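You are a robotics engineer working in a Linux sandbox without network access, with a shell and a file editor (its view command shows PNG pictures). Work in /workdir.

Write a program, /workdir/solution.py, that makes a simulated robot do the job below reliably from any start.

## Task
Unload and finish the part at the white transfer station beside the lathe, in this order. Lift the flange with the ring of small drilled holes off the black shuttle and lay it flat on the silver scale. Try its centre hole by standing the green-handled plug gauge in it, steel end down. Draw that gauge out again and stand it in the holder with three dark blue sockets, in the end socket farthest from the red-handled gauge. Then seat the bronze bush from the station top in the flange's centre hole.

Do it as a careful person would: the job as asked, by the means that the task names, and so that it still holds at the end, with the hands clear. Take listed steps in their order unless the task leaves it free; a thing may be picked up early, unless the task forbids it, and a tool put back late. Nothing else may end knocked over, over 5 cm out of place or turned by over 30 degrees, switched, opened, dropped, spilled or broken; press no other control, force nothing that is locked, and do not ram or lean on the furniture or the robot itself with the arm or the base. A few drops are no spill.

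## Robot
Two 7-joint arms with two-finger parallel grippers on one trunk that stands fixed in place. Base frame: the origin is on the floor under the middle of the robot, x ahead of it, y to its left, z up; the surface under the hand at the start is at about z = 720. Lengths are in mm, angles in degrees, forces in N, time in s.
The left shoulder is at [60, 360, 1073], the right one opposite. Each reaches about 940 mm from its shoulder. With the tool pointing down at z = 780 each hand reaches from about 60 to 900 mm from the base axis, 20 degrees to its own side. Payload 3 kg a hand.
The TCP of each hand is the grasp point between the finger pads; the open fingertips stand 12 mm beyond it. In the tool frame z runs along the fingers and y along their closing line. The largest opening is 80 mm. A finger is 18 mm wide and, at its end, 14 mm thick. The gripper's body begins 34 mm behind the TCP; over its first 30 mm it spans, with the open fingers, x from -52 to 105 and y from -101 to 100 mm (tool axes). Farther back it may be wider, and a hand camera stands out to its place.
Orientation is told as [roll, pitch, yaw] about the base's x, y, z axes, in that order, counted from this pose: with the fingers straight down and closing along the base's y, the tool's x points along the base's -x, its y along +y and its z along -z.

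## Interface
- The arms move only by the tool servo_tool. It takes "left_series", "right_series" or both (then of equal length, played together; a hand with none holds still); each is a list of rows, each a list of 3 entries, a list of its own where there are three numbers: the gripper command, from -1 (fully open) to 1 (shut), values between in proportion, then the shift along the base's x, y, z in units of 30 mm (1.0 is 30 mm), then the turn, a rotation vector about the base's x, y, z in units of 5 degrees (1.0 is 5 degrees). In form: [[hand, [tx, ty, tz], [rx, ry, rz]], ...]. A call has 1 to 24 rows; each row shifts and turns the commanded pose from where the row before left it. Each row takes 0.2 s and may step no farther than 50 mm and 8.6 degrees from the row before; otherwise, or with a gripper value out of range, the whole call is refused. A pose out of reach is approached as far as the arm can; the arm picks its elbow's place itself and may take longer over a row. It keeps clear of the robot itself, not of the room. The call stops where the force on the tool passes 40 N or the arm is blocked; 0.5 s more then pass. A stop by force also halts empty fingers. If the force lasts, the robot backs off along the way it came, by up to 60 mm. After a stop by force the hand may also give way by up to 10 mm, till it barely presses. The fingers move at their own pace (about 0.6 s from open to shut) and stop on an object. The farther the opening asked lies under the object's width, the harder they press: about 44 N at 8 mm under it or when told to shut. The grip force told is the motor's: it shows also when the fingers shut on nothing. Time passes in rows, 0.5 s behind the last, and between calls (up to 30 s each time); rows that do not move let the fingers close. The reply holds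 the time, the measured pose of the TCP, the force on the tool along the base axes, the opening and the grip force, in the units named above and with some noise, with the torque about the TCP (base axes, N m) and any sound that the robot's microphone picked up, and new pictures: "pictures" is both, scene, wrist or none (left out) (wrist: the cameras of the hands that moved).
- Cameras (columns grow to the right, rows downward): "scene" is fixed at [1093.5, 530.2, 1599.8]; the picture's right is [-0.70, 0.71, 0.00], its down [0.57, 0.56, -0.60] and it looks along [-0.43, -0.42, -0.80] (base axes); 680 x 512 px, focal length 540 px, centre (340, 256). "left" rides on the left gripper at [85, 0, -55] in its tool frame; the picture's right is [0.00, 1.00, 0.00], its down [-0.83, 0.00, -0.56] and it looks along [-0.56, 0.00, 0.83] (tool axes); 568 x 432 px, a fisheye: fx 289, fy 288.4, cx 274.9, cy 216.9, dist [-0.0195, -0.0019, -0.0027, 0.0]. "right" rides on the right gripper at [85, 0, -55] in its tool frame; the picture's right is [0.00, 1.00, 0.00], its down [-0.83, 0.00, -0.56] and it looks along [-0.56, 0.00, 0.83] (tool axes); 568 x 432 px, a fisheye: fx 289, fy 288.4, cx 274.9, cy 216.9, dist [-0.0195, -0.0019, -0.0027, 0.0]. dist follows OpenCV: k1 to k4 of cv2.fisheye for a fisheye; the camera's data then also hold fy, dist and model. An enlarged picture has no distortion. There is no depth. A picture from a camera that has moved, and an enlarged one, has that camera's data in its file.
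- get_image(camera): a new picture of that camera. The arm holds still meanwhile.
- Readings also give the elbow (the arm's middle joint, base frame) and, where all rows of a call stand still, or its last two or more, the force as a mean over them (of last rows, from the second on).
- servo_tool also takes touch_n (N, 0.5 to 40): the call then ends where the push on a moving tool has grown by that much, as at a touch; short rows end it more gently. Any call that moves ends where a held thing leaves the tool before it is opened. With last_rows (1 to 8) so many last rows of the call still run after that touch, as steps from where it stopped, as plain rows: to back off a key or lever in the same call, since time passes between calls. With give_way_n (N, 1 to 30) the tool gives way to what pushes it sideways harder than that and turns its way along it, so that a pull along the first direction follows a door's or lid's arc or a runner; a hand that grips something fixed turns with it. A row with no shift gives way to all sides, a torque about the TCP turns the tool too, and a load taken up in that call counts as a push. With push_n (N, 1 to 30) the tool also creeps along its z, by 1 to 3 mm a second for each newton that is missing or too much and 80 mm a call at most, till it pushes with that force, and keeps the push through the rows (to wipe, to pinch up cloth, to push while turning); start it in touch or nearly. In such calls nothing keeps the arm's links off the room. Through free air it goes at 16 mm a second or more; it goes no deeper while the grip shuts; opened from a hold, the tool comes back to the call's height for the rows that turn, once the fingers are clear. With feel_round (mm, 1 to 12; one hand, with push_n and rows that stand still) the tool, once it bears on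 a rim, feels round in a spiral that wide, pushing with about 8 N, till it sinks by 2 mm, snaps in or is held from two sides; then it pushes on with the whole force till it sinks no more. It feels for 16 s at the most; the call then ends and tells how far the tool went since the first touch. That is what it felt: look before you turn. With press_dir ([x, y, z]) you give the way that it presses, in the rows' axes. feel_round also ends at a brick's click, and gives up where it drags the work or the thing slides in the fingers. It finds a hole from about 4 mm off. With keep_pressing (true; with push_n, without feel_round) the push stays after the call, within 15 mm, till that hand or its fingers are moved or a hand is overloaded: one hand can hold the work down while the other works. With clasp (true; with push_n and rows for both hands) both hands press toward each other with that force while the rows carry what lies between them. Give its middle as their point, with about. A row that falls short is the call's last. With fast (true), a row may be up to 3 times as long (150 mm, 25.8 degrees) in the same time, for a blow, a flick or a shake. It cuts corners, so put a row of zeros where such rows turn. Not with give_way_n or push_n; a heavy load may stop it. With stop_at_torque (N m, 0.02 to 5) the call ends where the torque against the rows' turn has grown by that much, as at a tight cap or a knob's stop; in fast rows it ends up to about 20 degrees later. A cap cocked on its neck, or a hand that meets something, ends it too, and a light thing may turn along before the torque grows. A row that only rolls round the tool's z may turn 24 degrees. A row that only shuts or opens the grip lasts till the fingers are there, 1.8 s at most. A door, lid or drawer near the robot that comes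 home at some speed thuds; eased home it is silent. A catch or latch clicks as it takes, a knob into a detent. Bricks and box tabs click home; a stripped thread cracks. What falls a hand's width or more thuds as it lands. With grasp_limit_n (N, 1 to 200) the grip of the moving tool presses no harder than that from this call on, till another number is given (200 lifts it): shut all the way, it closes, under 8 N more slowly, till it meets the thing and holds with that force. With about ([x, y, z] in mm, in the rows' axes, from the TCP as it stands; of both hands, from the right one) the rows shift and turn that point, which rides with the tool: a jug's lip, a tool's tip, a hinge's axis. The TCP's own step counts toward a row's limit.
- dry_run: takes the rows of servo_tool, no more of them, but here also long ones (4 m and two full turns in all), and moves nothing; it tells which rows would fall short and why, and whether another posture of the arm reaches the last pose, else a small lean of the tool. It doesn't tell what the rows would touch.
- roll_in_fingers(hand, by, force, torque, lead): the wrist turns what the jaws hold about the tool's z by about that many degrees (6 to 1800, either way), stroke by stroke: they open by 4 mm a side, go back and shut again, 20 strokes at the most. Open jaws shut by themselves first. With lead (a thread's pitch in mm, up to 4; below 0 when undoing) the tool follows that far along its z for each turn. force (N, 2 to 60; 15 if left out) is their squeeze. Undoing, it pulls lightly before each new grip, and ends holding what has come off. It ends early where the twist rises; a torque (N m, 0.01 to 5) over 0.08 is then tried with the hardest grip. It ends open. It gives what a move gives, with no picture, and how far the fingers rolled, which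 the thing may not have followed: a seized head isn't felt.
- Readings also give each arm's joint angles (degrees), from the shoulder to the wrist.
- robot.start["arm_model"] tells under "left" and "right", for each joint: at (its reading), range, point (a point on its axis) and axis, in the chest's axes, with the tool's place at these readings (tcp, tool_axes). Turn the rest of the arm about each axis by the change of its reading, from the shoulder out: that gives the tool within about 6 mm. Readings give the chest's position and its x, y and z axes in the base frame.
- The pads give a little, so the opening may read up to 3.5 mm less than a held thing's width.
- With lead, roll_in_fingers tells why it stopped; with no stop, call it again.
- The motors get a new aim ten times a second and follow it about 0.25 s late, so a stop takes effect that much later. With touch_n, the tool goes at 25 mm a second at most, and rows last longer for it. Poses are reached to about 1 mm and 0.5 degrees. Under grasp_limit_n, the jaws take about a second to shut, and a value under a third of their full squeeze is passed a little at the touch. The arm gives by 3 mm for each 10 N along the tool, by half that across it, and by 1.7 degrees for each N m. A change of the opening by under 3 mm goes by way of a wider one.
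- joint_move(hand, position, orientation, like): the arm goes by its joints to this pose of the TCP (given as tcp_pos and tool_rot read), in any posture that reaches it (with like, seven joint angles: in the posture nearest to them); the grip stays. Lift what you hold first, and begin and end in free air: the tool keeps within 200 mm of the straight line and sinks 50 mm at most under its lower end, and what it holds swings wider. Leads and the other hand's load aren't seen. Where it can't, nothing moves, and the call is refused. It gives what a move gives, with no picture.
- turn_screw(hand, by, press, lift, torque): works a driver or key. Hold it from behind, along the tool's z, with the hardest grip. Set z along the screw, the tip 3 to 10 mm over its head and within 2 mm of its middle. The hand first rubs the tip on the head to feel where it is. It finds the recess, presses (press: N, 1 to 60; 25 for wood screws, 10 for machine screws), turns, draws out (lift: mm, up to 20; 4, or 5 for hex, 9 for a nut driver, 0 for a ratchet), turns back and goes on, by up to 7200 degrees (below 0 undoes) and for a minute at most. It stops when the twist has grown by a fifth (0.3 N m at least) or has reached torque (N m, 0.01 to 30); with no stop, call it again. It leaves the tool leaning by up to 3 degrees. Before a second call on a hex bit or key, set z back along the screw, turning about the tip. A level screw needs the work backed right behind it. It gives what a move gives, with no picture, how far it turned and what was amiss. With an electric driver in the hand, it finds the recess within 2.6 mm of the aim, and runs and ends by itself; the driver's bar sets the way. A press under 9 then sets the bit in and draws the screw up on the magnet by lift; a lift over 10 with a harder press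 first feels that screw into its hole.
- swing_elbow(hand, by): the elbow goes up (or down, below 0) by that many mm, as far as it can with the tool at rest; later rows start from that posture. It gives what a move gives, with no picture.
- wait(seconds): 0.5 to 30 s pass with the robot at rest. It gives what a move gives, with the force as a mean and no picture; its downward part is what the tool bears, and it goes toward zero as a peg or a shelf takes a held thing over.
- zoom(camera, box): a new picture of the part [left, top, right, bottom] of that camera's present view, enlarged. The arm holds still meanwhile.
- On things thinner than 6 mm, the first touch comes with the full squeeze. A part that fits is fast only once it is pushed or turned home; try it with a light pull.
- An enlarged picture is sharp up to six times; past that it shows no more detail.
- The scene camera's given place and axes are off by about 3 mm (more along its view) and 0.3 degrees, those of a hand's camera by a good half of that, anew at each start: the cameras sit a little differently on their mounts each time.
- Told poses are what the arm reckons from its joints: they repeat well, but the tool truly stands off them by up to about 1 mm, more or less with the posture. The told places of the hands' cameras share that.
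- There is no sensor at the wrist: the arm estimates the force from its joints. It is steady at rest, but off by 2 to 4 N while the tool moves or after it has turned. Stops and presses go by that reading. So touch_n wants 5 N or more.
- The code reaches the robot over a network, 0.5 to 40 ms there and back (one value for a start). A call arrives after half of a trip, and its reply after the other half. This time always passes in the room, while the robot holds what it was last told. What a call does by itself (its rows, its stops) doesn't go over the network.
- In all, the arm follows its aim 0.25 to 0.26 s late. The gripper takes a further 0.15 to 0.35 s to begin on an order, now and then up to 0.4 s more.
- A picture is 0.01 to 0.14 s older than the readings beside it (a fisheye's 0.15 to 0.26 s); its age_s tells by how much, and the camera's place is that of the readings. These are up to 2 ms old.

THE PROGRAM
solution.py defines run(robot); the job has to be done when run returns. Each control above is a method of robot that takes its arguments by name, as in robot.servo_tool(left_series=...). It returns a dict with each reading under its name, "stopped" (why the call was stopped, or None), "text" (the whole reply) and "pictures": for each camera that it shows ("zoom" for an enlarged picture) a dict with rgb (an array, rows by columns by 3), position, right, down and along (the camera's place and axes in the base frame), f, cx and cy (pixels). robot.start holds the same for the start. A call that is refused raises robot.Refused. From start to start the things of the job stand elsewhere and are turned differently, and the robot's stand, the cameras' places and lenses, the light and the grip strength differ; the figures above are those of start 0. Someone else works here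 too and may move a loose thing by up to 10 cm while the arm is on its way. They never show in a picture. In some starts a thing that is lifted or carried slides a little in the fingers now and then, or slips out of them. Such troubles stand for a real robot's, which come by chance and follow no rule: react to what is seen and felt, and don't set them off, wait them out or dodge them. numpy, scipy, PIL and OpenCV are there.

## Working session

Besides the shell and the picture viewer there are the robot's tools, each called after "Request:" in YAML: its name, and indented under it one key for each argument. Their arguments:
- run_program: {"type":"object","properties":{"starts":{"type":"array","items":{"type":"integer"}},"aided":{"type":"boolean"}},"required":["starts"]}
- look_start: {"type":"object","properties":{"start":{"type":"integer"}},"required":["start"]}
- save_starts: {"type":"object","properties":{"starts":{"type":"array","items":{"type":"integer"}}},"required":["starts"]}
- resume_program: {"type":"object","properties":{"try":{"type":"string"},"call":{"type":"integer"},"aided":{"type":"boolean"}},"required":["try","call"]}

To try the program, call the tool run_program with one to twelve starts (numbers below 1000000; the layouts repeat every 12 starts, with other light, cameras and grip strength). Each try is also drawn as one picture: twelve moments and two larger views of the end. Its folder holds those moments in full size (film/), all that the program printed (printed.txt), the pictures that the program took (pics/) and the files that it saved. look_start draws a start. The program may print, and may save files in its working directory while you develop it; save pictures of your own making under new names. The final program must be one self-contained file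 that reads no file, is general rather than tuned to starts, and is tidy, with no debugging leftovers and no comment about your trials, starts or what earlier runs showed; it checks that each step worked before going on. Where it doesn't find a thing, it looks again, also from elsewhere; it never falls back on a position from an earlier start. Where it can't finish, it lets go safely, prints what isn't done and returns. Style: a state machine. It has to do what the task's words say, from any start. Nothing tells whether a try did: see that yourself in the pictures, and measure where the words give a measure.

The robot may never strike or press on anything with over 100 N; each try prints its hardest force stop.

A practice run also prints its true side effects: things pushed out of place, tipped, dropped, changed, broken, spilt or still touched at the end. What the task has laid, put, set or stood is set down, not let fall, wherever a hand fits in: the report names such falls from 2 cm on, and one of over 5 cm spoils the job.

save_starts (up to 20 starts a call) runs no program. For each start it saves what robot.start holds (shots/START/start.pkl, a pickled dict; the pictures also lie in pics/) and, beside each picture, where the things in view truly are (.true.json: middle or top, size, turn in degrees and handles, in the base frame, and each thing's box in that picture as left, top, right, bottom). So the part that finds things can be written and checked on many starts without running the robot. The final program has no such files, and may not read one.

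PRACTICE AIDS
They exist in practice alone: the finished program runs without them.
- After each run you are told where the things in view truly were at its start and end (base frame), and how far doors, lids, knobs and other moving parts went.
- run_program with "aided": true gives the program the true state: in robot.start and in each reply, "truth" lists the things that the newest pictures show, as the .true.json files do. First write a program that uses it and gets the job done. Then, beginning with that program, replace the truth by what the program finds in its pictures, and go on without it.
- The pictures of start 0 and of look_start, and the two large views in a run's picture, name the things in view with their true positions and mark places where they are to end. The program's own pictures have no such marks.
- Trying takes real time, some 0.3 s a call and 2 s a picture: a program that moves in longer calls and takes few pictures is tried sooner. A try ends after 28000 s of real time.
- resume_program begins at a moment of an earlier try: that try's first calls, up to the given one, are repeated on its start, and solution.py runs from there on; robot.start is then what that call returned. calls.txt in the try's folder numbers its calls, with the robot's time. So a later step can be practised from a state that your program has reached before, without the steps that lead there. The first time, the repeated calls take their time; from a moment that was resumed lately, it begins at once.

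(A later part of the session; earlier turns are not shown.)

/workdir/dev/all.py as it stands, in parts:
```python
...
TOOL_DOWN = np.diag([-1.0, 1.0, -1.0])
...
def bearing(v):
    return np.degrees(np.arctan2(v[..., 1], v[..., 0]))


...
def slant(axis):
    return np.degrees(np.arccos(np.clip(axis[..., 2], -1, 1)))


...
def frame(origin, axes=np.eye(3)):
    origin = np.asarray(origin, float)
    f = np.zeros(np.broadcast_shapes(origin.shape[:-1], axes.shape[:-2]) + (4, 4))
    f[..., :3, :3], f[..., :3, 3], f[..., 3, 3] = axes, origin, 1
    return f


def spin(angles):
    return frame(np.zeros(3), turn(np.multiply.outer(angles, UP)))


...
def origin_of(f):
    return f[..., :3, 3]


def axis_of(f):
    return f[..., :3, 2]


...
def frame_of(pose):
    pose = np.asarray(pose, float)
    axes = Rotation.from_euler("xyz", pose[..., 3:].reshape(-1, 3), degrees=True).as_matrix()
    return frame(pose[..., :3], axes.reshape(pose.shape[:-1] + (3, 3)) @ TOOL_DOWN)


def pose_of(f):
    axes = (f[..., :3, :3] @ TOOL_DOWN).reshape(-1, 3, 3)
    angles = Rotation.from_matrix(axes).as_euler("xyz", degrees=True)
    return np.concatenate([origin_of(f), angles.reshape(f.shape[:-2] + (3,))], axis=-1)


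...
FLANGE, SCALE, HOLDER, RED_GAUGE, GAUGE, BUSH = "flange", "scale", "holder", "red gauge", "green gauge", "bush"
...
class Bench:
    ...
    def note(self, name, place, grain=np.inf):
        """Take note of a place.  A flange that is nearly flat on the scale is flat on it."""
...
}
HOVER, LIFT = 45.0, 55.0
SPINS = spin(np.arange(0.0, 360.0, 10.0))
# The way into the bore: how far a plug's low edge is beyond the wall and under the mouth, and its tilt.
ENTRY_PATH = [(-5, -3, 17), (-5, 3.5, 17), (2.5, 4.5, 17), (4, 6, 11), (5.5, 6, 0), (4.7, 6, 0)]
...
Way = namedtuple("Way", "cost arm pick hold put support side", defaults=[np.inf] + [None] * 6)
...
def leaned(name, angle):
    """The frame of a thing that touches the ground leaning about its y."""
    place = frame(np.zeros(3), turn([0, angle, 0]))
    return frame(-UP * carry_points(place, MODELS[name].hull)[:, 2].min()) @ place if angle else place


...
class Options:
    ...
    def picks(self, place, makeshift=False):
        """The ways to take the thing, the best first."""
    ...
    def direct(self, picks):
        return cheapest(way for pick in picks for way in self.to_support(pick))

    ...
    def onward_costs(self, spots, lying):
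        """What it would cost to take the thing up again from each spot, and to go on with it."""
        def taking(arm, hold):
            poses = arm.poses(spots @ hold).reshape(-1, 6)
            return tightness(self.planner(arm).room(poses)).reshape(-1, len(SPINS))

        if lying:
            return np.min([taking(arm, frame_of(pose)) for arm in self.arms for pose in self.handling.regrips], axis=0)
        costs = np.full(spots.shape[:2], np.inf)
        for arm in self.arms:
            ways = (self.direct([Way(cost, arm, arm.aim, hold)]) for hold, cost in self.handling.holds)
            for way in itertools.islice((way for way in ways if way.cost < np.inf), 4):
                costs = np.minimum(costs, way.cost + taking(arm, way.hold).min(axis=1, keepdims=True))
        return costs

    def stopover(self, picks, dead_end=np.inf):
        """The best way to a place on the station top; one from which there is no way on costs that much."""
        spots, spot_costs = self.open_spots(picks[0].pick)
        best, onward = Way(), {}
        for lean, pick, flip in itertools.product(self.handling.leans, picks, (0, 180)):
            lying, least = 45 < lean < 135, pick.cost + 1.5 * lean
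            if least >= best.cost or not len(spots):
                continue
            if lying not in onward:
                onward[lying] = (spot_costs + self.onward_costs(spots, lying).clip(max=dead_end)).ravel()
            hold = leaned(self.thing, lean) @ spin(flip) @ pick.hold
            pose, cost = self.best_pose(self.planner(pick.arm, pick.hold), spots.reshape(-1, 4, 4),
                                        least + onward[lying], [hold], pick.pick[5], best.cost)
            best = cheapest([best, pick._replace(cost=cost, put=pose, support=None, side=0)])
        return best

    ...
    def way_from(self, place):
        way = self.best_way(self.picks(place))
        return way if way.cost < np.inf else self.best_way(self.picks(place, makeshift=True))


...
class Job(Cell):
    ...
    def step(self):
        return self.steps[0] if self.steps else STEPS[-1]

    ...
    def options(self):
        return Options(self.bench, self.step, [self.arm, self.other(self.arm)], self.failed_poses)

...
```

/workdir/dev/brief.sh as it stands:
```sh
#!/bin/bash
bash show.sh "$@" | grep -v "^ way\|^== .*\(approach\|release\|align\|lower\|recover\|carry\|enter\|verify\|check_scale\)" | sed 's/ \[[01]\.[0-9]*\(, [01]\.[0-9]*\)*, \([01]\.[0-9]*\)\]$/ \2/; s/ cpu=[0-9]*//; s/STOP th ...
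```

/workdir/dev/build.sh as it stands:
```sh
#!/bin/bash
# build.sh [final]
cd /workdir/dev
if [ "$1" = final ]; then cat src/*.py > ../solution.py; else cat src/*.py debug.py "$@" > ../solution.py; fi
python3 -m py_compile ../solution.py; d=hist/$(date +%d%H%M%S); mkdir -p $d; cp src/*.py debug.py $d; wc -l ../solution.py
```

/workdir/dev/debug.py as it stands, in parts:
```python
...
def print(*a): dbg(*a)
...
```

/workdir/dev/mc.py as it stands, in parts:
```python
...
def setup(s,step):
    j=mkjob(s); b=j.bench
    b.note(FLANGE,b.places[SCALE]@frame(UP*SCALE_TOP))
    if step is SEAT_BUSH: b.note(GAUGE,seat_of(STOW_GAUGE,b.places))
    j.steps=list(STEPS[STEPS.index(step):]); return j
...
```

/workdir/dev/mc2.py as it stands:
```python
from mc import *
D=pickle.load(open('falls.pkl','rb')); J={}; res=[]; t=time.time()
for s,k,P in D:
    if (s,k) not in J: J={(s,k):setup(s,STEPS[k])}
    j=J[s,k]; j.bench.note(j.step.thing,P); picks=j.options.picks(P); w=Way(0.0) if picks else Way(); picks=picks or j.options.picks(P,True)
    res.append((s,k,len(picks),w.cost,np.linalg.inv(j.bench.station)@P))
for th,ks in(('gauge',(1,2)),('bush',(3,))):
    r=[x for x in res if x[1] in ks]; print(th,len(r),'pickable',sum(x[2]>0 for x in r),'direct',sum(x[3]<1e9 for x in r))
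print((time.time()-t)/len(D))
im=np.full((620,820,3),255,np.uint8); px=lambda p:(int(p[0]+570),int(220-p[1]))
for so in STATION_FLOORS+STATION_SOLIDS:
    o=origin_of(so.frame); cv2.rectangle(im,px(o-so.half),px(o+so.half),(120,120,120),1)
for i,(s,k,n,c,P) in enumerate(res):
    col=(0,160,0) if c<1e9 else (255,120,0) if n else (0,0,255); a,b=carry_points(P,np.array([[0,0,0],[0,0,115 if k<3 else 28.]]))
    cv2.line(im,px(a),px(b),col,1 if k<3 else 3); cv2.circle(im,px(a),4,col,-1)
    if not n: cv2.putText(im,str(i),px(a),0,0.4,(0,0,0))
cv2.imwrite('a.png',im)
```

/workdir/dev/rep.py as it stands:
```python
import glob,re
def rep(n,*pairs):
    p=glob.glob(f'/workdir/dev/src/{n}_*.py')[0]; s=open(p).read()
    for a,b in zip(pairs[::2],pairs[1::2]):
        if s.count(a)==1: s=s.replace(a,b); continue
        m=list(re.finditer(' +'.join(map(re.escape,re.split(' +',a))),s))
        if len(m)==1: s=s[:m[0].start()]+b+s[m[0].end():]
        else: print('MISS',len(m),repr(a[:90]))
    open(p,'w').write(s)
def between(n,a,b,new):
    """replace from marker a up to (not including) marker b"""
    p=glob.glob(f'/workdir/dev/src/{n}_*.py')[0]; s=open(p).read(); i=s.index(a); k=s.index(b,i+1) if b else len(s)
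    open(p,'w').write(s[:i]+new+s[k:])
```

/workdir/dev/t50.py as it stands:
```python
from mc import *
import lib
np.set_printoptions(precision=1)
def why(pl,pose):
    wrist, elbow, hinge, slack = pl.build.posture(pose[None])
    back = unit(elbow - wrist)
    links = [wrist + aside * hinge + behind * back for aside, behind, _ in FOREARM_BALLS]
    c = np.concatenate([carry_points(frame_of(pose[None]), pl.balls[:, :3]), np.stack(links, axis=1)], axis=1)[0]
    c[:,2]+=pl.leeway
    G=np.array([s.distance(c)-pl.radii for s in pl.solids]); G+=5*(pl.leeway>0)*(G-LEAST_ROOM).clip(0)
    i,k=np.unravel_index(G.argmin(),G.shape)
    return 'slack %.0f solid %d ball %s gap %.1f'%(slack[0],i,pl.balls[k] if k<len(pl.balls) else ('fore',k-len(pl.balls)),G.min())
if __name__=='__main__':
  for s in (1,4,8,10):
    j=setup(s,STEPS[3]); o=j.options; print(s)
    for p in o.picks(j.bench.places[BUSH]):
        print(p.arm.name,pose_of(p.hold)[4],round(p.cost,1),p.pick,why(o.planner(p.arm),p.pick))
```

```bash
cd /workdir/dev; cat > mc3.py <<'EOF'
from mc import *
D=pickle.load(open('falls.pkl','rb')); J={}; t=time.time(); part=int(sys.argv[1]); out=[]
for i,(s,k,P) in list(enumerate(D))[part::2]:
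    if (s,k) not in J: J={(s,k):setup(s,STEPS[k])}
    j=J[s,k]; th=j.step.thing; j.bench.note(th,P); chain=[]; t=time.time()
    for n in range(6):
        w=j.options.way_from(j.bench.places[th])
        if w.cost==np.inf: chain.append('X'); break
        if w.support: chain.append('ok'); break
        rest=frame_of(w.put)@np.linalg.inv(w.hold); tilt=slant(axis_of(rest)); chain.append('%.0f'%tilt)
        if tilt<40: rest=frame(origin_of(rest))
        elif tilt<135: rest=frame([*origin_of(rest)[:2],720])@spin(bearing(axis_of(rest)))@leaned(th,94 if th==GAUGE else 83)
        j.bench.note(th,rest)
    print(i,s,th[:5],'>'.join(chain),'%.0f'%(time.time()-t),flush=True)
EOF
python3 mc3.py 0 > o1.txt & python3 mc3.py 1 > o2.txt; wait; cat o1.txt o2.txt | awk '{c[$3" "$4]++; if($5>m)m=$5} END{for(k in c)print k,c[k]; print m}' | sort
```

```text
8
bush 0>ok 6
bush 100>0>ok 2
bush 100>31>ok 1
bush 100>85>85>85>85>85 1
bush 11>ok 5
bush 22>ok 4
bush 31>ok 6
bush 85>0>ok 10
bush 85>11>ok 2
bush 85>22>ok 7
bush 85>31>ok 9
bush 85>85>85>85>85>85 11
bush X 32
green 0>ok 24
green 94>0>ok 1
green 94>ok 14
green ok 81/workdir/dev/all.py:1344: UserWarning: Gimbal lock detected. Setting third angle to zero since it is not possible to uniquely determine all angles.
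  poses = planner.build.poses(tools)
/workdir/dev/all.py:1344: UserWarning: Gimbal lock detected. Setting third angle to zero since it is not possible to uniquely determine all angles.
  poses = planner.build.poses(tools)
```

```bash
cd /workdir/dev; cat o1.txt o2.txt | grep "85>85"; cat > t51.py <<'EOF'
from t50 import *
D=pickle.load(open('falls.pkl','rb'))
for i in map(int,sys.argv[1:]):
    s,k,P=D[i]; j=setup(s,STEPS[k]); th=BUSH; j.bench.note(th,P)
    for n in range(3):
        o=j.options; w=o.way_from(j.bench.places[th])
        print([(p.arm.name[0],int(p.pick[4]),int(p.cost)) for p in o.picks(j.bench.places[th])])
        rest=frame_of(w.put)@np.linalg.inv(w.hold); print(w.arm.name,w.cost,w.pick,w.put,origin_of(np.linalg.inv(j.bench.station)@rest),axis_of(rest))
        rest=frame([*origin_of(rest)[:2],720])@spin(bearing(axis_of(rest)))@leaned(th,83); j.bench.note(th,rest)
EOF
python3 t51.py $(cat o1.txt | grep "85>85" | head -2 | cut -d' ' -f1)
```

```text
10 0 bush 85>85>85>85>85>85 3
16 0 bush 85>85>85>85>85>85 3
136 7 bush 85>85>85>85>85>85 7
138 7 bush 85>85>85>85>85>85 7
140 7 bush 85>85>85>85>85>85 6
142 7 bush 85>85>85>85>85>85 6
15 0 bush 85>85>85>85>85>85 5
17 0 bush 100>85>85>85>85>85 5
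137 7 bush 85>85>85>85>85>85 6
139 7 bush 85>85>85>85>85>85 6
141 7 bush 85>85>85>85>85>85 7
143 7 bush 85>85>85>85>85>85 8
[('r', -24, 21), ('r', 42, 32), ('r', 29, 32), ('r', -14, 43)]
right 155.30909968210517 [ 788.7 -135.   736.8    0.   -25.   111.5] [ 751.4 -146.5  737.9    0.   -27.   130. ] [-410.  -310.    15.7] [ 0.6 -0.8  0.1]
[('r', -24, 15), ('r', 42, 34), ('r', 30, 37)]
right 148.12228674906584 [ 751.4 -146.4  737.9    0.   -25.   130. ] [ 751.4 -146.5  737.9    0.   -27.   130. ] [-410.  -310.    15.7] [ 0.6 -0.8  0.1]
[('r', -24, 15), ('r', 42, 34), ('r', 30, 37)]
right 148.12228674906584 [ 751.4 -146.4  737.9    0.   -25.   130. ] [ 751.4 -146.5  737.9    0.   -27.   130. ] [-410.  -310.    15.7] [ 0.6 -0.8  0.1]
[('r', -24, 28)]
right 161.27622872336133 [ 735.6 -137.   736.8    0.   -25.   148.5] [ 733.4 -164.5  737.9    0.   -27.   140. ] [-440.  -310.    15.7] [ 0.8 -0.6  0.1]
[('r', -24, 15), ('r', 42, 32), ('r', 29, 37)]
right 148.32228674906585 [ 733.3 -164.4  737.9    0.   -25.   140. ] [ 733.4 -164.5  737.9    0.   -27.   140. ] [-440.  -310.    15.7] [ 0.8 -0.6  0.1]
[('r', -24, 15), ('r', 42, 32), ('r', 30, 37)]
right 148.32228674906585 [ 733.3 -164.4  737.9    0.   -25.   140. ] [ 733.4 -164.5  737.9    0.   -27.   140. ] [-440.  -310.    15.7] [ 0.8 -0.6  0.1]
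```

```bash
cd /workdir/dev; cat > p1.py <<'EOF'
from rep import *
rep(70,'''.min(axis=1, keepdims=True))
        return costs
''','''.min(axis=1, keepdims=True))
        return costs.clip(max=costs.min() + SECOND_STOPOVER)
''','''pick.cost + 1.5 * lean''','''pick.cost + 3 * lean''',
'''HOVER, LIFT = 45.0, 55.0
''','''HOVER, LIFT = 45.0, 55.0
SECOND_STOPOVER = 60.0      # what it costs if one stopover only leads to another
''')
rep(10,'''    axes = (f[..., :3, :3] @ TOOL_DOWN).reshape(-1, 3, 3)
    angles = Rotation.from_matrix(axes).as_euler("xyz", degrees=True)
    return np.concatenate([origin_of(f), angles.reshape(f.shape[:-2] + (3,))], axis=-1)
''','''    x, y, z = np.moveaxis(f[..., :3, :3] @ TOOL_DOWN, -1, 0)
    angles = [np.degrees(np.arctan2(y[..., 2], z[..., 2])), slant(x) - 90.0, bearing(x)]
    return np.concatenate([origin_of(f), np.stack(angles, axis=-1)], axis=-1)
''')
EOF
python3 p1.py; python3 -c "
from lib import *
p=np.random.uniform(-80,80,(5,6)); print(np.abs(pose_of(frame_of(p))-p).max(), pose_of(frame_of(p[0]))-p[0])"
python3 mc3.py 0 > o1.txt & python3 mc3.py 1 > o2.txt; wait; cat o1.txt o2.txt | awk '{c[$3" "$4]++; if($5>m)m=$5} END{for(k in c)print k,c[k]; print m}' | sort; python3 mc2.py
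```

```text
2.1316282072803006e-14 [ 0.  0.  0. -0.  0.  0.]
6
bush 0>ok 10
bush 100>0>ok 1
bush 100>11>ok 1
bush 11>ok 6
bush 22>0>ok 1
bush 22>ok 1
bush 31>ok 5
bush 85>0>0>ok 2
bush 85>0>ok 11
bush 85>11>ok 12
bush 85>31>ok 2
bush 85>85>85>85>85>85 12
bush X 32
green 0>ok 24
green 94>0>ok 1
green 94>ok 14
green ok 81
gauge 120 pickable 120 direct 90
bush 96 pickable 65 direct 36
0.42089504445040665
```

View /workdir/dev/a.png

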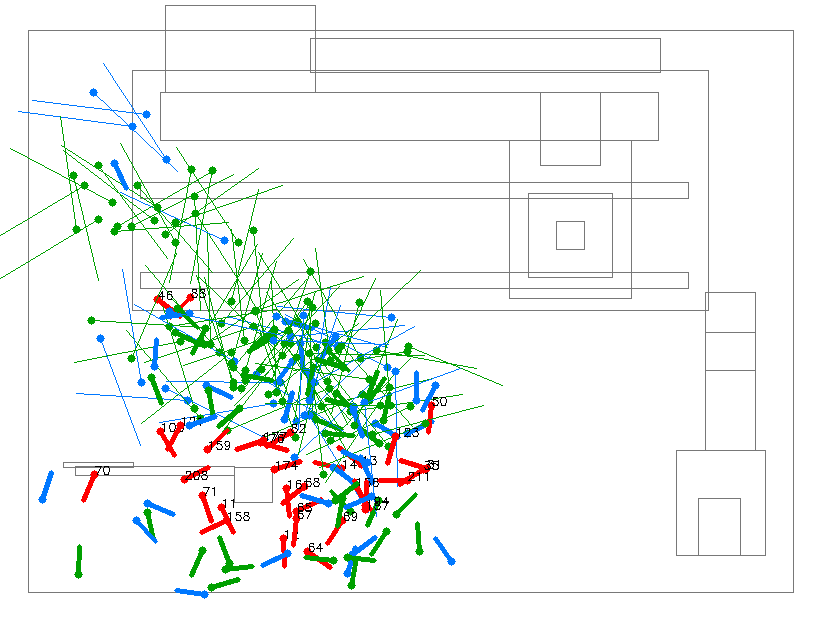

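```bash
cd /workdir/dev; cat > t52.py <<'EOF'
from t50 import *
for s in (0,7):
    j=setup(s,STEPS[3]); o=j.options
    print(origin_of(j.bench.places[FLANGE]))
    for arm in o.arms:
        print([round(o.direct([Way(c,arm,arm.aim,h)]).cost,1) for h,c in o.handling.holds])
EOF
python3 t52.py
```

```text
[904. 144. 738.]
[inf, inf, inf, inf, inf, inf]
[inf, inf, inf, inf, inf, inf]
[928. 151. 738.]
[inf, inf, inf, inf, inf, inf]
[inf, inf, inf, inf, inf, inf]
```

```bash
cd /workdir/dev; bash build.sh; cat show.sh
```

```text
2137 ../solution.py
#!/bin/bash
# show.sh run from to
f=$(ls /workdir/runs/$1/dbg.txt /workdir/runs/$1/printed.txt 2>/dev/null | head -1)
sed -e 's/np.float64(\([0-9.]*\))/\1/g; s/stopped in row \([0-9]*\) ([a-z]* hand): /STOP /; s/the force on the tool changed by as much as was asked.*/touch/; s/; the commanded pos[e ]*//; s/Setback while going to [^:]*:/SETBACK/; s/  */ /g; s/green gauge/G/g; s/\[ /[/g; s/true tilt/tt/; s/the [a-z]* tool went since the first touch/went/' $f | grep -v "^ route" | awk -v a=${2:-0} -v b=${3:-9999} '{ if (match($0,/#[0-9]+/)) {n=substr($0,RSTART+1,RLENGTH-1)+0; if(n>0)c=n}; if (c>=a && c<=b) print }' | cut -c1-${W:-190}
```

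Request:
run_program:
  starts: [51,59,55,53,60,61]
  aided: true

```text
start 51: the program ran to its end; ended at 502 s after 295 calls; force stops 0; side effects: none; picture: runs/031_start51/film.png
truly, at the start (base frame, mm): drilled flange middle [771.0, 346.0, 798.0], turned -45.0 degrees; parts scale middle [875.0, 96.0, 729.0], turned 8.0 degrees; green plug gauge middle [356.0, 23.0, 777.0], turned 120.0 degrees; drilled flange bore top [774.0, 343.0, 783.0], turned 11.0 degrees; left gauge socket top [480.0, -86.0, 728.0], turned -45.0 degrees; bronze bush middle [733.0, -176.0, 734.0], turned -73.0 degrees; red plug gauge middle [562.0, -168.0, 785.0], turned -46.0 degrees; shuttle middle [771.0, 347.0, 757.0], slid to 0.0 (shut 0.0, open 340.0); gauge holder middle [521.0, -127.0, 736.0], turned -45.0 degrees; parts scale tare button middle [942.0, 19.0, 739.0], slid to -0.0 (shut 0.0, open 2.0)
truly, at the end (base frame, mm): drilled flange middle [864.0, 96.0, 754.0], turned 76.0 degrees; parts scale middle [875.0, 96.0, 729.0], turned 8.0 degrees; green plug gauge middle [476.0, -91.0, 785.0], turned 127.0 degrees; drilled flange bore top [864.0, 96.0, 738.0], turned 131.0 degrees; left gauge socket top [476.0, -91.0, 728.0], turned -42.0 degrees; bronze bush middle [864.0, 96.0, 753.0], turned 56.0 degrees; shuttle middle [771.0, 347.0, 757.0], slid to 0.0 (shut 0.0, open 340.0)
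truly, parts that move: shuttle slides from 0 (shut) to 340 (open) mm: 0 at the start, 0 to 0 on the way, 0 at the end; parts scale tare button slides from 0 (shut) to 2 (open) mm: -0 at the start, -0 to -0 on the way, -0 at the end; jog handwheel turns from 0 (shut) to 360 (open) degrees: 0 at the start, 0 to 0 on the way, 0 at the end; station air cock turns from 0 (shut) to 90 (open) degrees: 90 at the start, 90 to 90 on the way, 90 at the end; shuttle valve turns from -40 (shut) to 40 (open) degrees: -40 at the start, -40 to -40 on the way, -40 at the end
cpu 67 {'the green gauge is not in the fingers.': 1, 'the bush is not in the fingers.': 1} ['The job is done.']

start 59: the program ran to its end; ended at 538 s after 347 calls; force stops 0; side effects: none; picture: runs/031_start59/film.png
truly, at the start (base frame, mm): drilled flange middle [840.0, 149.0, 798.0], turned -90.0 degrees; parts scale middle [798.0, -116.0, 729.0], turned -76.0 degrees; green plug gauge middle [357.0, 186.0, 777.0], turned -169.0 degrees; drilled flange bore top [840.0, 145.0, 783.0], turned -34.0 degrees; left gauge socket top [360.0, 111.0, 728.0], turned -90.0 degrees; bronze bush middle [437.0, -166.0, 734.0], turned -159.0 degrees; parts scale tare button middle [727.0, -190.0, 739.0], slid to -0.0 (shut 0.0, open 2.0); socket middle [340.0, 335.0, 734.0], turned -90.0 degrees; red plug gauge middle [360.0, -6.0, 785.0], turned -90.0 degrees
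truly, at the end (base frame, mm): drilled flange middle [793.0, -118.0, 754.0], turned -114.0 degrees; parts scale middle [798.0, -116.0, 729.0], turned -76.0 degrees; green plug gauge middle [360.0, 111.0, 785.0], turned 20.0 degrees; drilled flange bore top [793.0, -118.0, 738.0], turned -59.0 degrees; bronze bush middle [613.0, -8.0, 734.0], turned -135.0 degrees
truly, parts that move: parts scale tare button slides from 0 (shut) to 2 (open) mm: -0 at the start, -0 to -0 on the way, -0 at the end; shuttle slides from 0 (shut) to 340 (open) mm: 0 at the start, 0 to 0 on the way, 0 at the end; shuttle valve turns from -40 (shut) to 40 (open) degrees: -40 at the start, -40 to -40 on the way, -40 at the end; station air cock turns from 0 (shut) to 90 (open) degrees: 90 at the start, 90 to 90 on the way, 90 at the end
cpu 108 {'the bush is not in the fingers.': 1, 'the bush or something near it is not where it was seen.': 1, 'the arm did not get through (stopped in row 8 (left hand): t': 11, 'the arm did not get through (stopped in row 7 (left hand): t': 1, 'the arm did not get through (stopped in row 2 (left hand): t': 1} ['Not done: seat the bush in the flange.'] LEANT

start 55: the program ran to its end; ended at 295 s after 179 calls; force stops 0; side effects: none; picture: runs/031_start55/film.png
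truly, at the start (base frame, mm): drilled flange middle [771.0, 346.0, 798.0], turned -45.0 degrees; parts scale middle [928.0, 151.0, 729.0], turned 129.0 degrees; green plug gauge middle [324.0, 58.0, 777.0], turned -6.0 degrees; drilled flange bore top [774.0, 343.0, 783.0], turned 11.0 degrees; left gauge socket top [468.0, -29.0, 728.0], turned -45.0 degrees; bronze bush middle [395.0, 19.0, 734.0], turned -76.0 degrees; red plug gauge middle [551.0, -112.0, 785.0], turned -45.0 degrees; gauge holder middle [509.0, -70.0, 736.0], turned -45.0 degrees; shuttle middle [770.0, 347.0, 757.0], slid to 0.0 (shut 0.0, open 340.0); socket middle [296.0, 115.0, 734.0], turned -45.0 degrees
truly, at the end (base frame, mm): drilled flange middle [880.0, 160.0, 754.0], turned 95.0 degrees; parts scale middle [928.0, 151.0, 729.0], turned 129.0 degrees; green plug gauge middle [467.0, -28.0, 785.0], turned -95.0 degrees; drilled flange bore top [880.0, 160.0, 738.0], turned 150.0 degrees; left gauge socket top [468.0, -29.0, 728.0], turned -45.0 degrees; bronze bush middle [880.0, 160.0, 753.0], turned -122.0 degrees; shuttle middle [770.0, 347.0, 757.0], slid to 0.0 (shut 0.0, open 340.0)
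truly, parts that move: shuttle slides from 0 (shut) to 340 (open) mm: 0 at the start, 0 to 0 on the way, 0 at the end; parts scale tare button slides from 0 (shut) to 2 (open) mm: -0 at the start, -0 to -0 on the way, -0 at the end; station air cock turns from 0 (shut) to 90 (open) degrees: 90 at the start, 90 to 90 on the way, 90 at the end; shuttle valve turns from -40 (shut) to 40 (open) degrees: -40 at the start, -40 to -40 on the way, -40 at the end
cpu 41 {} ['The job is done.']

start 53: the program ran to its end; ended at 284 s after 180 calls; force stops 0; side effects: none; picture: runs/031_start53/film.png
truly, at the start (base frame, mm): drilled flange middle [790.0, -301.0, 798.0], turned -90.0 degrees; parts scale middle [790.0, -547.0, 729.0], turned -121.0 degrees; green plug gauge middle [375.0, -416.0, 777.0], turned -3.0 degrees; drilled flange bore top [790.0, -305.0, 783.0], turned -34.0 degrees; left gauge socket top [310.0, -375.0, 728.0], turned -90.0 degrees; bronze bush middle [303.0, -649.0, 734.0], turned 18.0 degrees; red plug gauge middle [310.0, -493.0, 785.0], turned -90.0 degrees; gauge holder middle [310.0, -433.0, 736.0], turned -90.0 degrees; socket middle [290.0, -152.0, 734.0], turned -90.0 degrees; parts scale tare button middle [688.0, -549.0, 739.0], slid to -0.0 (shut 0.0, open 2.0); shuttle middle [790.0, -300.0, 757.0], slid to 0.0 (shut 0.0, open 340.0)
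truly, at the end (base frame, mm): drilled flange middle [788.0, -551.0, 754.0], turned -93.0 degrees; parts scale middle [790.0, -547.0, 729.0], turned -121.0 degrees; green plug gauge middle [311.0, -375.0, 785.0], turned -100.0 degrees; drilled flange bore top [788.0, -551.0, 738.0], turned -38.0 degrees; left gauge socket top [310.0, -375.0, 728.0], turned -90.0 degrees; bronze bush middle [788.0, -551.0, 753.0], turned -53.0 degrees; parts scale tare button middle [688.0, -549.0, 739.0], slid to -0.0 (shut 0.0, open 2.0); red plug gauge middle [310.0, -493.0, 785.0], turned -90.0 degrees; gauge holder middle [310.0, -433.0, 736.0], turned -90.0 degrees
truly, parts that move: parts scale tare button slides from 0 (shut) to 2 (open) mm: -0 at the start, -0 to -0 on the way, -0 at the end; shuttle slides from 0 (shut) to 340 (open) mm: 0 at the start, 0 to 0 on the way, 0 at the end; shuttle valve turns from -40 (shut) to 40 (open) degrees: -40 at the start, -40 to -40 on the way, -40 at the end; station air cock turns from 0 (shut) to 90 (open) degrees: 90 at the start, 90 to 90 on the way, 90 at the end
cpu 33 {} ['The job is done.']

start 60: the program ran to its end; ended at 353 s after 220 calls; force stops 0; side effects: none; picture: runs/031_start60/film.png
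truly, at the start (base frame, mm): drilled flange middle [807.0, 381.0, 798.0], turned -45.0 degrees; parts scale middle [904.0, 144.0, 729.0], turned -105.0 degrees; green plug gauge middle [605.0, -26.0, 777.0], turned 162.0 degrees; drilled flange bore top [809.0, 379.0, 783.0], turned 11.0 degrees; left gauge socket top [515.0, -51.0, 728.0], turned -45.0 degrees; bronze bush middle [744.0, -181.0, 734.0], turned 104.0 degrees; red plug gauge middle [597.0, -133.0, 785.0], turned -46.0 degrees; gauge holder middle [556.0, -92.0, 736.0], turned -45.0 degrees; socket middle [345.0, 91.0, 734.0], turned -45.0 degrees; parts scale tare button middle [807.0, 113.0, 739.0], slid to -0.0 (shut 0.0, open 2.0)
truly, at the end (base frame, mm): drilled flange middle [877.0, 146.0, 754.0], turned 81.0 degrees; parts scale middle [904.0, 144.0, 729.0], turned -105.0 degrees; green plug gauge middle [514.0, -50.0, 785.0], turned -36.0 degrees; drilled flange bore top [877.0, 146.0, 738.0], turned 136.0 degrees; left gauge socket top [515.0, -51.0, 728.0], turned -45.0 degrees; bronze bush middle [877.0, 146.0, 753.0], turned 45.0 degrees; shuttle middle [806.0, 382.0, 757.0], slid to 0.0 (shut 0.0, open 340.0)
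truly, parts that move: parts scale tare button slides from 0 (shut) to 2 (open) mm: -0 at the start, -0 to -0 on the way, -0 at the end; shuttle slides from 0 (shut) to 340 (open) mm: 0 at the start, 0 to 0 on the way, 0 at the end; shuttle valve turns from -40 (shut) to 40 (open) degrees: -40 at the start, -40 to -40 on the way, -40 at the end; station air cock turns from 0 (shut) to 90 (open) degrees: 90 at the start, 90 to 90 on the way, 90 at the end
cpu 32 {} ['The job is done.']

start 61: the program ran to its end; ended at 443 s after 291 calls; force stops 0; side effects: none; picture: runs/031_start61/film.png
truly, at the start (base frame, mm): drilled flange middle [840.0, 149.0, 798.0], turned -90.0 degrees; parts scale middle [783.0, -131.0, 729.0], turned -16.0 degrees; green plug gauge middle [324.0, 179.0, 777.0], turned 142.0 degrees; drilled flange bore top [840.0, 145.0, 783.0], turned -34.0 degrees; left gauge socket top [360.0, 95.0, 728.0], turned -90.0 degrees; bronze bush middle [437.0, -7.0, 734.0], turned 111.0 degrees; socket middle [340.0, 318.0, 734.0], turned -90.0 degrees; red plug gauge middle [360.0, -23.0, 785.0], turned -90.0 degrees; parts scale tare button middle [813.0, -229.0, 739.0], slid to -0.0 (shut 0.0, open 2.0); gauge holder middle [360.0, 37.0, 736.0], turned -90.0 degrees
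truly, at the end (base frame, mm): drilled flange middle [775.0, -134.0, 754.0], turned -148.0 degrees; parts scale middle [783.0, -131.0, 729.0], turned -16.0 degrees; green plug gauge middle [360.0, 95.0, 785.0], turned -160.0 degrees; drilled flange bore top [775.0, -134.0, 738.0], turned -93.0 degrees; left gauge socket top [360.0, 95.0, 728.0], turned -90.0 degrees; bronze bush middle [775.0, -135.0, 753.0], turned -6.0 degrees
truly, parts that move: parts scale tare button slides from 0 (shut) to 2 (open) mm: -0 at the start, -0 to -0 on the way, -0 at the end; shuttle slides from 0 (shut) to 340 (open) mm: 0 at the start, 0 to 0 on the way, 0 at the end; shuttle valve turns from -40 (shut) to 40 (open) degrees: -40 at the start, -40 to -40 on the way, -40 at the end; station air cock turns from 0 (shut) to 90 (open) degrees: 90 at the start, 90 to 90 on the way, 90 at the end
cpu 52 {'the fingers met something before they were round the flange.': 1, 'the scale is not where it was seen.': 3} ['The job is done.']
```

```bash
cd /workdir/dev; n=$(grep -n "bush is not in" ../runs/031_start59/dbg.txt | head -1 | cut -d: -f1); bash show.sh 031_start59 | awk '/bush is not in/{f=1} f' | head -60 | cut -c1-220
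```

```text
SETBACK the bush is not in the fingers.
== #178 t=324 cpu=44 recover [bush -> flange] left at [609.2 -9.6 790.3 -0.3 -17.4 -180.2] w 0.0
== #179 t=326 cpu=44 locate [bush -> flange] left at [609.2 -9.6 790.4 -0.3 -17.4 -180.2] w 52.4
 review #180: bush [739.9 -10.6 734.7] tilt 180.0 err [-1.1 0.4 0.7] tt 180 g1.7
 way left hold [0. 2.5 15. ] pick [740, -11, 746, 0, -15, -90] put [580, -12, 746, 0, 52, -210] None 0 cost 397 of 9 (1.8s)
 way left hold [0. 2.5 15. ] pick [739, -13, 746, 0, -15, -75] put [580, -12, 746, 0, 52, -210] None 0 cost 398 of 10 (1.7s)
== #182 t=334 cpu=51 approach [bush -> flange] left at [739.6 -10.1 974.7 0.1 0. -180.3] w 52.4
 TRUTH moved bronze bush [741.0, -11.0, 734.0] -> [820.0, 16.0, 734.0] tilt 180
 review #184: bush [819.7 15.4 734.7] tilt 180.0 err [-0.3 -0.6 0.7] tt 180 g0.5
 inspect #185 bush [822.1 13.6 733.2] tilt 178.0 err [2.1 -2.4 -0.8] tt 180 [0.71, 0.71, 0.24, 0.74, 0.71, 0.73]
SETBACK the bush or something near it is not where it was seen.
== #185 t=342 cpu=54 recover [bush -> flange] left at [740. -12.8 790.7 -0.1 -15.2 -75.3] w 52.4
== #186 t=346 cpu=54 locate [bush -> flange] left at [740. -12.8 790.8 -0.1 -15.2 -75.3] w 52.4
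 way cost inf of 0 (0.0s)
 way left hold [-1. 2.6 1. ] pick [822, 14, 745, -16, 0, 60] put [609, -12, 745, 0, -1, 20] None 0 cost 601 of 2 (1.4s)
 way cost inf of 0 (0.0s)
 way left hold [-1. 2.6 1. ] pick [822, 14, 745, -16, 0, 60] put [609, -12, 745, 0, -1, 20] None 0 cost 600 of 2 (1.5s)
== #188 t=351 cpu=57 approach [bush -> flange] left at [754.4 31.3 975.1 0. 0. -15.4] w 52.4
 inspect #191 bush [819.3 16.4 734. ] tilt 178.1 err [-0.7 0.4 0. ] tt 180 [0.97]
== #191 t=358 cpu=58 grip [bush -> flange] left at [822.7 14.2 789.7 -15.9 0. 59.6] w 52.4
 #194 left touch_n=10.0 [819.7 16.2 745.7 -15.9 0. 59.6] F [0.6 0.3 1.8] w 52.4 
 TRUTH moved bronze bush [820.0, 16.0, 734.0] -> [823.0, 15.0, 739.0] tilt 163
== #195 t=365 cpu=58 lift [bush -> flange] left at [820.6 15.9 747.5 -16. 0. 59.6] w 29.4
 hold #200 [2. -1.3 4. -179.2 -1.4 180. ] bush [822.7 17.3 790. ] tilt 163.1 err [-0.3 2.3 -1. ] tt 163 [0.5, 0.68, 0.85]
== #200 t=370 cpu=61 carry [bush -> flange] left at [820.1 16.2 799.9 -16. -0.1 59.6] w 29.4
 way left hold [-1.3 4. -1.4] pick [820, 17, 801, -16, 0, 60] put [606, -10, 744, 1, 1, -60] None 0 cost 562 of 1 (1.3s)
 hold #205 [2.1 -0.3 4. -179.2 -1.4 180. ] bush [751.8 7. 823.2] tilt 168.7 err [1.8 1. -0.8] tt 169 [0.89, 0.88]
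 way left hold [-0.3 4. -1.4] pick [749, 8, 834, -10, 0, 20] put [607, -12, 744, 1, 1, 20] None 0 cost 560 of 1 (1.2s)
== #206 t=382 cpu=64 align [bush -> flange] left at [606.7 -12.4 798.1 0.9 1.5 20. ] w 29.2
 hold #209 [2. -0.4 4. -179.2 -1.4 180. ] bush [608.5 -11.2 788.6] tilt 179.9 err [1.5 0.8 -1.4] tt 178 [0.89, 0.87]
 #210 left [608.3 -6.1 774.3 0.3 1.2 20. ] F [1.8 0.6 -0.4] w 29.2 STOP the arm was blocked (forearm on something outside)is now the measured one ['the left forearm leant on something, up to
SETBACK the arm did not get through (STOP the arm was blocked (forearm on something outside)is now the measured one).
== #210 t=386 cpu=64 recover [bush -> flange] left at [608.3 -6.1 774.3 0.3 1.2 20. ] w 29.2
== #210 t=386 cpu=64 carry [bush -> flange] left at [608.3 -6.1 774.3 0.3 1.2 20. ] w 29.2
 way left hold [-0.4 4. -1.4] pick [608, -6, 774, 0, 1, 20] put [607, -12, 744, 1, 1, 20] None 0 cost 558 of 1 (1.0s)
 hold #215 [2.2 -0.4 4. -179.2 -1.4 180. ] bush [609.4 -7.2 773.4] tilt 179.4 err [1.4 0.8 -0.6] tt 178 [0.85, 0.88]
 way left hold [-0.4 4. -1.4] pick [608, -8, 783, 0, 1, 20] put [606, -12, 744, 1, 1, 20] None 0 cost 558 of 1 (1.3s)
== #216 t=392 cpu=67 align [bush -> flange] left at [606.4 -12. 799. 0.7 1.7 20. ] w 29.2
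 hold #219 [2.2 -0.2 4. -179.2 -1.4 180. ] bush [608.5 -11. 789. ] tilt 179.7 err [1.5 1. -1. ] tt 178 [0.86, 0.87]
 #220 left [606.6 -12.4 763.4 0.6 1.6 20.1] F [1. 1.6 1.5] w 29.2 STOP the arm was blockedis now the measured one ['the left forearm leant on something, up to 26 N']
SETBACK the arm did not get through (STOP the arm was blockedis now the measured one).
== #220 t=395 cpu=68 recover [bush -> flange] left at [606.6 -12.4 763.4 0.6 1.6 20.1] w 29.2
 #221 left [606.6 -12.1 768.4 0.7 1.6 20. ] F [1.2 1. -0.9] w 29.2 ['the left forearm leant on something, up to 5 N']
== #221 t=396 cpu=68 carry [bush -> flange] left at [606.6 -12.1 768.4 0.7 1.6 20. ] w 29.2
 way left hold [-0.2 4. -1.4] pick [607, -12, 768, 1, 2, 20] put [606, -12, 744, 1, 1, 20] None 0 cost 558 of 1 (1.3s)
 hold #226 [1.5 0.1 4. -179.2 -1.4 180. ] bush [607.9 -11.4 769.2] tilt 179.8 err [1.9 0.6 -0.8] tt 178 [0.92, 0.83]
 way left hold [0.1 4. -1.4] pick [607, -12, 780, 1, 2, 20] put [607, -11, 744, 1, 1, 20] None 0 cost 558 of 1 (0.9s)
== #227 t=402 cpu=71 align [bush -> flange] left at [606.4 -11.5 799.1 0.7 1.6 20. ] w 29.2
 hold #230 [1.6 -0. 4. -179.2 -1.4 180. ] bush [607.9 -10.9 789. ] tilt 179.8 err [1.9 0.1 -1. ] tt 178 [0.84, 0.85]
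 #231 left [609.2 -12.5 762.5 0. 1.3 20. ] F [1.4 0. -1.6] w 29.2 STOP the arm was blocked (forearm on something outside)is now the measured one ['the left forearm leant on something, up to 
SETBACK the arm did not get through (STOP the arm was blocked (forearm on something outside)is now the measured one).
== #231 t=405 cpu=71 recover [bush -> flange] left at [609.2 -12.5 762.5 0. 1.3 20. ] w 29.2
 #232 left [609.1 -12.1 767.1 0.1 1.4 20. ] F [1. 0.3 0.2] w 29.2 ['the left forearm leant on something, up to 23 N']
== #232 t=407 cpu=71 carry [bush -> flange] left at [609.1 -12.1 767.1 0.1 1.4 20. ] w 29.2
 way left hold [-0. 4. -1.4] pick [609, -12, 768, 0, 1, 20] put [607, -12, 744, 1, 1, 20] None 0 cost 558 of 1 (1.1s)
 hold #237 [2.2 -0.2 4. -179.2 -1.4 180. ] bush [611.1 -11.4 768.4] tilt 179.3 err [2.1 0.6 -0.6] tt 178 [0.83, 0.86]
 way left hold [-0.2 4. -1.4] pick [608, -12, 779, 0, 1, 20] put [606, -12, 744, 1, 1, 20] None 0 cost 558 of 1 (1.5s)
== #238 t=413 cpu=74 align [bush -> flange] left at [607.2 -12.4 798.9 0.8 1.5 20.1] w 29.2
 hold #241 [1.9 -0.3 4. -179.2 -1.4 180. ] bush [608.8 -11.4 788.7] tilt 179.9 err [1.8 0.6 -1.3] tt 178 [0.85, 0.85]
 #242 left [609.5 -6.2 771.7 0. 1.1 20.1] F [2.1 0. 1.2] w 29.2 STOP the arm was blocked (forearm on something outside)is now the measured one ['the left forearm leant on something, up to 61
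```

```bash
cd /workdir/dev; bash brief.sh 031_start61 0 175 | grep -v "^== \| hold #" | head -70
```

```text
 review #6: scale [783.2 -126.5 729. ] tilt 0.0 err [0.2 4.5 0. ] tt 0 g1.6
 review #6: red gauge [363.4 -21.8 785.5] tilt 0.0 err [3.4 1.2 0.5] tt 0 g1.4
 review #6: G [325.9 178. 777.5] tilt 0.0 err [1.9 -1. 0.5] tt 0 g1.4
 review #6: holder [362.4 36.5 736.5] tilt 0.0 err [2.4 -0.5 0.5] tt 0 g1.4
 review #6: bush [438.5 -7.2 734. ] tilt 0.0 err [1.5 -0.2 0. ] tt 0 g1.3
 inspect #10 flange [840.8 147.9 797.8] tilt 14.8 err [0.8 -1.1 -0.2] tt 15 [0.93]
 TRUTH moved drilled flange [840.0, 149.0, 798.0] -> [835.0, 149.0, 801.0] tilt 20
 #15 left 10.0 [789.5 150.2 807.2 0.4 -14.7 -90.2] F [-0.4 1.6 3.9] w 80.1 STOP touch
 #16 left 13.0 [789.8 149.7 807.3 0.2 -14.8 -89.7] F [-6.1 0.9 7.7] w 79.8 
 TRUTH moved drilled flange [835.0, 149.0, 801.0] -> [837.0, 149.0, 798.0] tilt 15
 TRUTH moved drilled flange [837.0, 149.0, 798.0] -> [833.0, 149.0, 800.0] tilt 19
 #20 left 10.0 [790.5 150.3 808.4 0. -14.5 -90. ] F [-1. 1. -0.3] w 79.8 STOP touch
 #21 left 13.0 [790.4 150.1 808.1 0. -14.4 -90. ] F [-1.9 -0.5 0.1] w 79.8 STOP touch
 #25 left 10.0 [790.7 151.4 820.5 0.7 -15. -89.9] F [0. -0.6 1.5] w 80.1 STOP touch
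 #26 left 13.0 [791.2 151.4 820.7 0.4 -14.8 -89.9] F [-0.7 1.3 3.5] w 80.1 STOP touch
 TRUTH moved drilled flange [836.0, 149.0, 798.0] -> [833.0, 149.0, 799.0] tilt 16
 #30 left 10.0 [790.2 153.3 814.3 0.1 -14.8 -90. ] F [-0.3 -1.4 1.7] w 80.1 STOP touch
 #31 left 13.0 [789.7 152.9 811.8 0.3 -14.6 -90.4] F [0.6 -0.9 0.8] w 79.8 STOP touch
 #34 left 10.0 [787.3 149.7 808.4 0.4 -15. -89.7] F [-3.9 2.5 0.7] w 79.8 STOP touch
 #35 left 13.0 [787.9 149.1 807.7 0.6 -14.7 -89.7] F [-10.4 1.8 9.8] w 79.5 
 #39 left 10.0 [790.5 150.5 821.6 0.6 -14.9 -90. ] F [0.2 1.9 1.1] w 80.1 STOP touch
 #40 left 13.0 [792. 149.7 822.1 0.7 -14.8 -89.8] F [-1.7 0.6 1.6] w 79.8 STOP touch
 #44 left 10.0 [791.4 157.1 819.6 0.8 -14.6 -89.8] F [1.9 -1.8 1.5] w 80.1 STOP touch
 #45 left 13.0 [793.3 156.8 818.7 1.4 -14.5 -89.8] F [-2.1 2.1 -1.1] w 80.1 STOP touch
 #48 left 10.0 [791.8 151.1 814.2 0.3 -14.7 -90.1] F [-0.8 0.4 2.1] w 80.1 STOP touch
 #49 left 13.0 [791.7 150.8 812.4 0. -14.9 -90.1] F [-1.3 -1.7 0.5] w 79.8 STOP touch
SETBACK the fingers met something before they were round the flange.
 inspect #55 flange [835.2 147.2 798.7] tilt 15.4 err [1.2 -0.8 -0.3] tt 15 [0.9]
 #59 left 10.0 [786.8 130.4 803.1 0.6 -15.6 -69.9] F [1.5 -2.3 -0.3] w 80.1 
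SETBACK the scale is not where it was seen.
 review #76: scale [781.4 -131. 729. ] tilt 0.0 err [-1.6 0. 0. ] tt 0 g1.5
SETBACK the scale is not where it was seen.
 review #89: scale [781.4 -130.9 729. ] tilt 0.0 err [-1.6 0.1 0. ] tt 0 g1.5
 scale ok [0.61]
 #101 left 10 [714.2 -79.2 759.2 0. -0.2 -126. ] F [0.3 0.3 -3.9] w 77.4 STOP touch
 review #106: scale [781.7 -132.9 729. ] tilt 0.0 err [-1.3 -1.9 0. ] tt 0 g1.3
 inspect #106 flange [756.2 -111.3 754. ] tilt 0.0 err [0.2 -1.3 0. ] tt 0 0.81
 inspect #112 flange [755.7 -111.3 754. ] tilt 0.0 err [-0.3 -1.3 0. ] tt 0 [0.9]
 #117 right 10.0 [730.3 -154.9 759.8 0.1 -0.2 -30.3] F [1.7 0.6 0.9] w 80.1 
SETBACK the scale is not where it was seen.
 review #136: scale [782.3 -131.4 729. ] tilt 0.0 err [-0.7 -0.4 0. ] tt 0 g1.5
 scale ok [0.86]
 #149 right 10 [759.2 -177.4 759.8 0.1 -0.1 -27.7] F [-2.9 0.2 0.4] w 75.3 STOP touch
 review #154: scale [782.8 -132.3 729. ] tilt 0.0 err [-0.2 -1.3 0. ] tt 0 g1.1
 inspect #154 flange [783.7 -131.2 754. ] tilt 0.0 err [-0.3 -1.2 0. ] tt 0 0.79
Done: lay the flange on the scale.
 inspect #160 G [325. 178.4 777.5] tilt 0.0 err [1. -0.6 0.5] tt 0 [0.98]
 #164 right 10.0 [325. 178. 812.1 0.3 19.9 -19.9] F [1.2 0.2 -0.1] w 44.1 
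```

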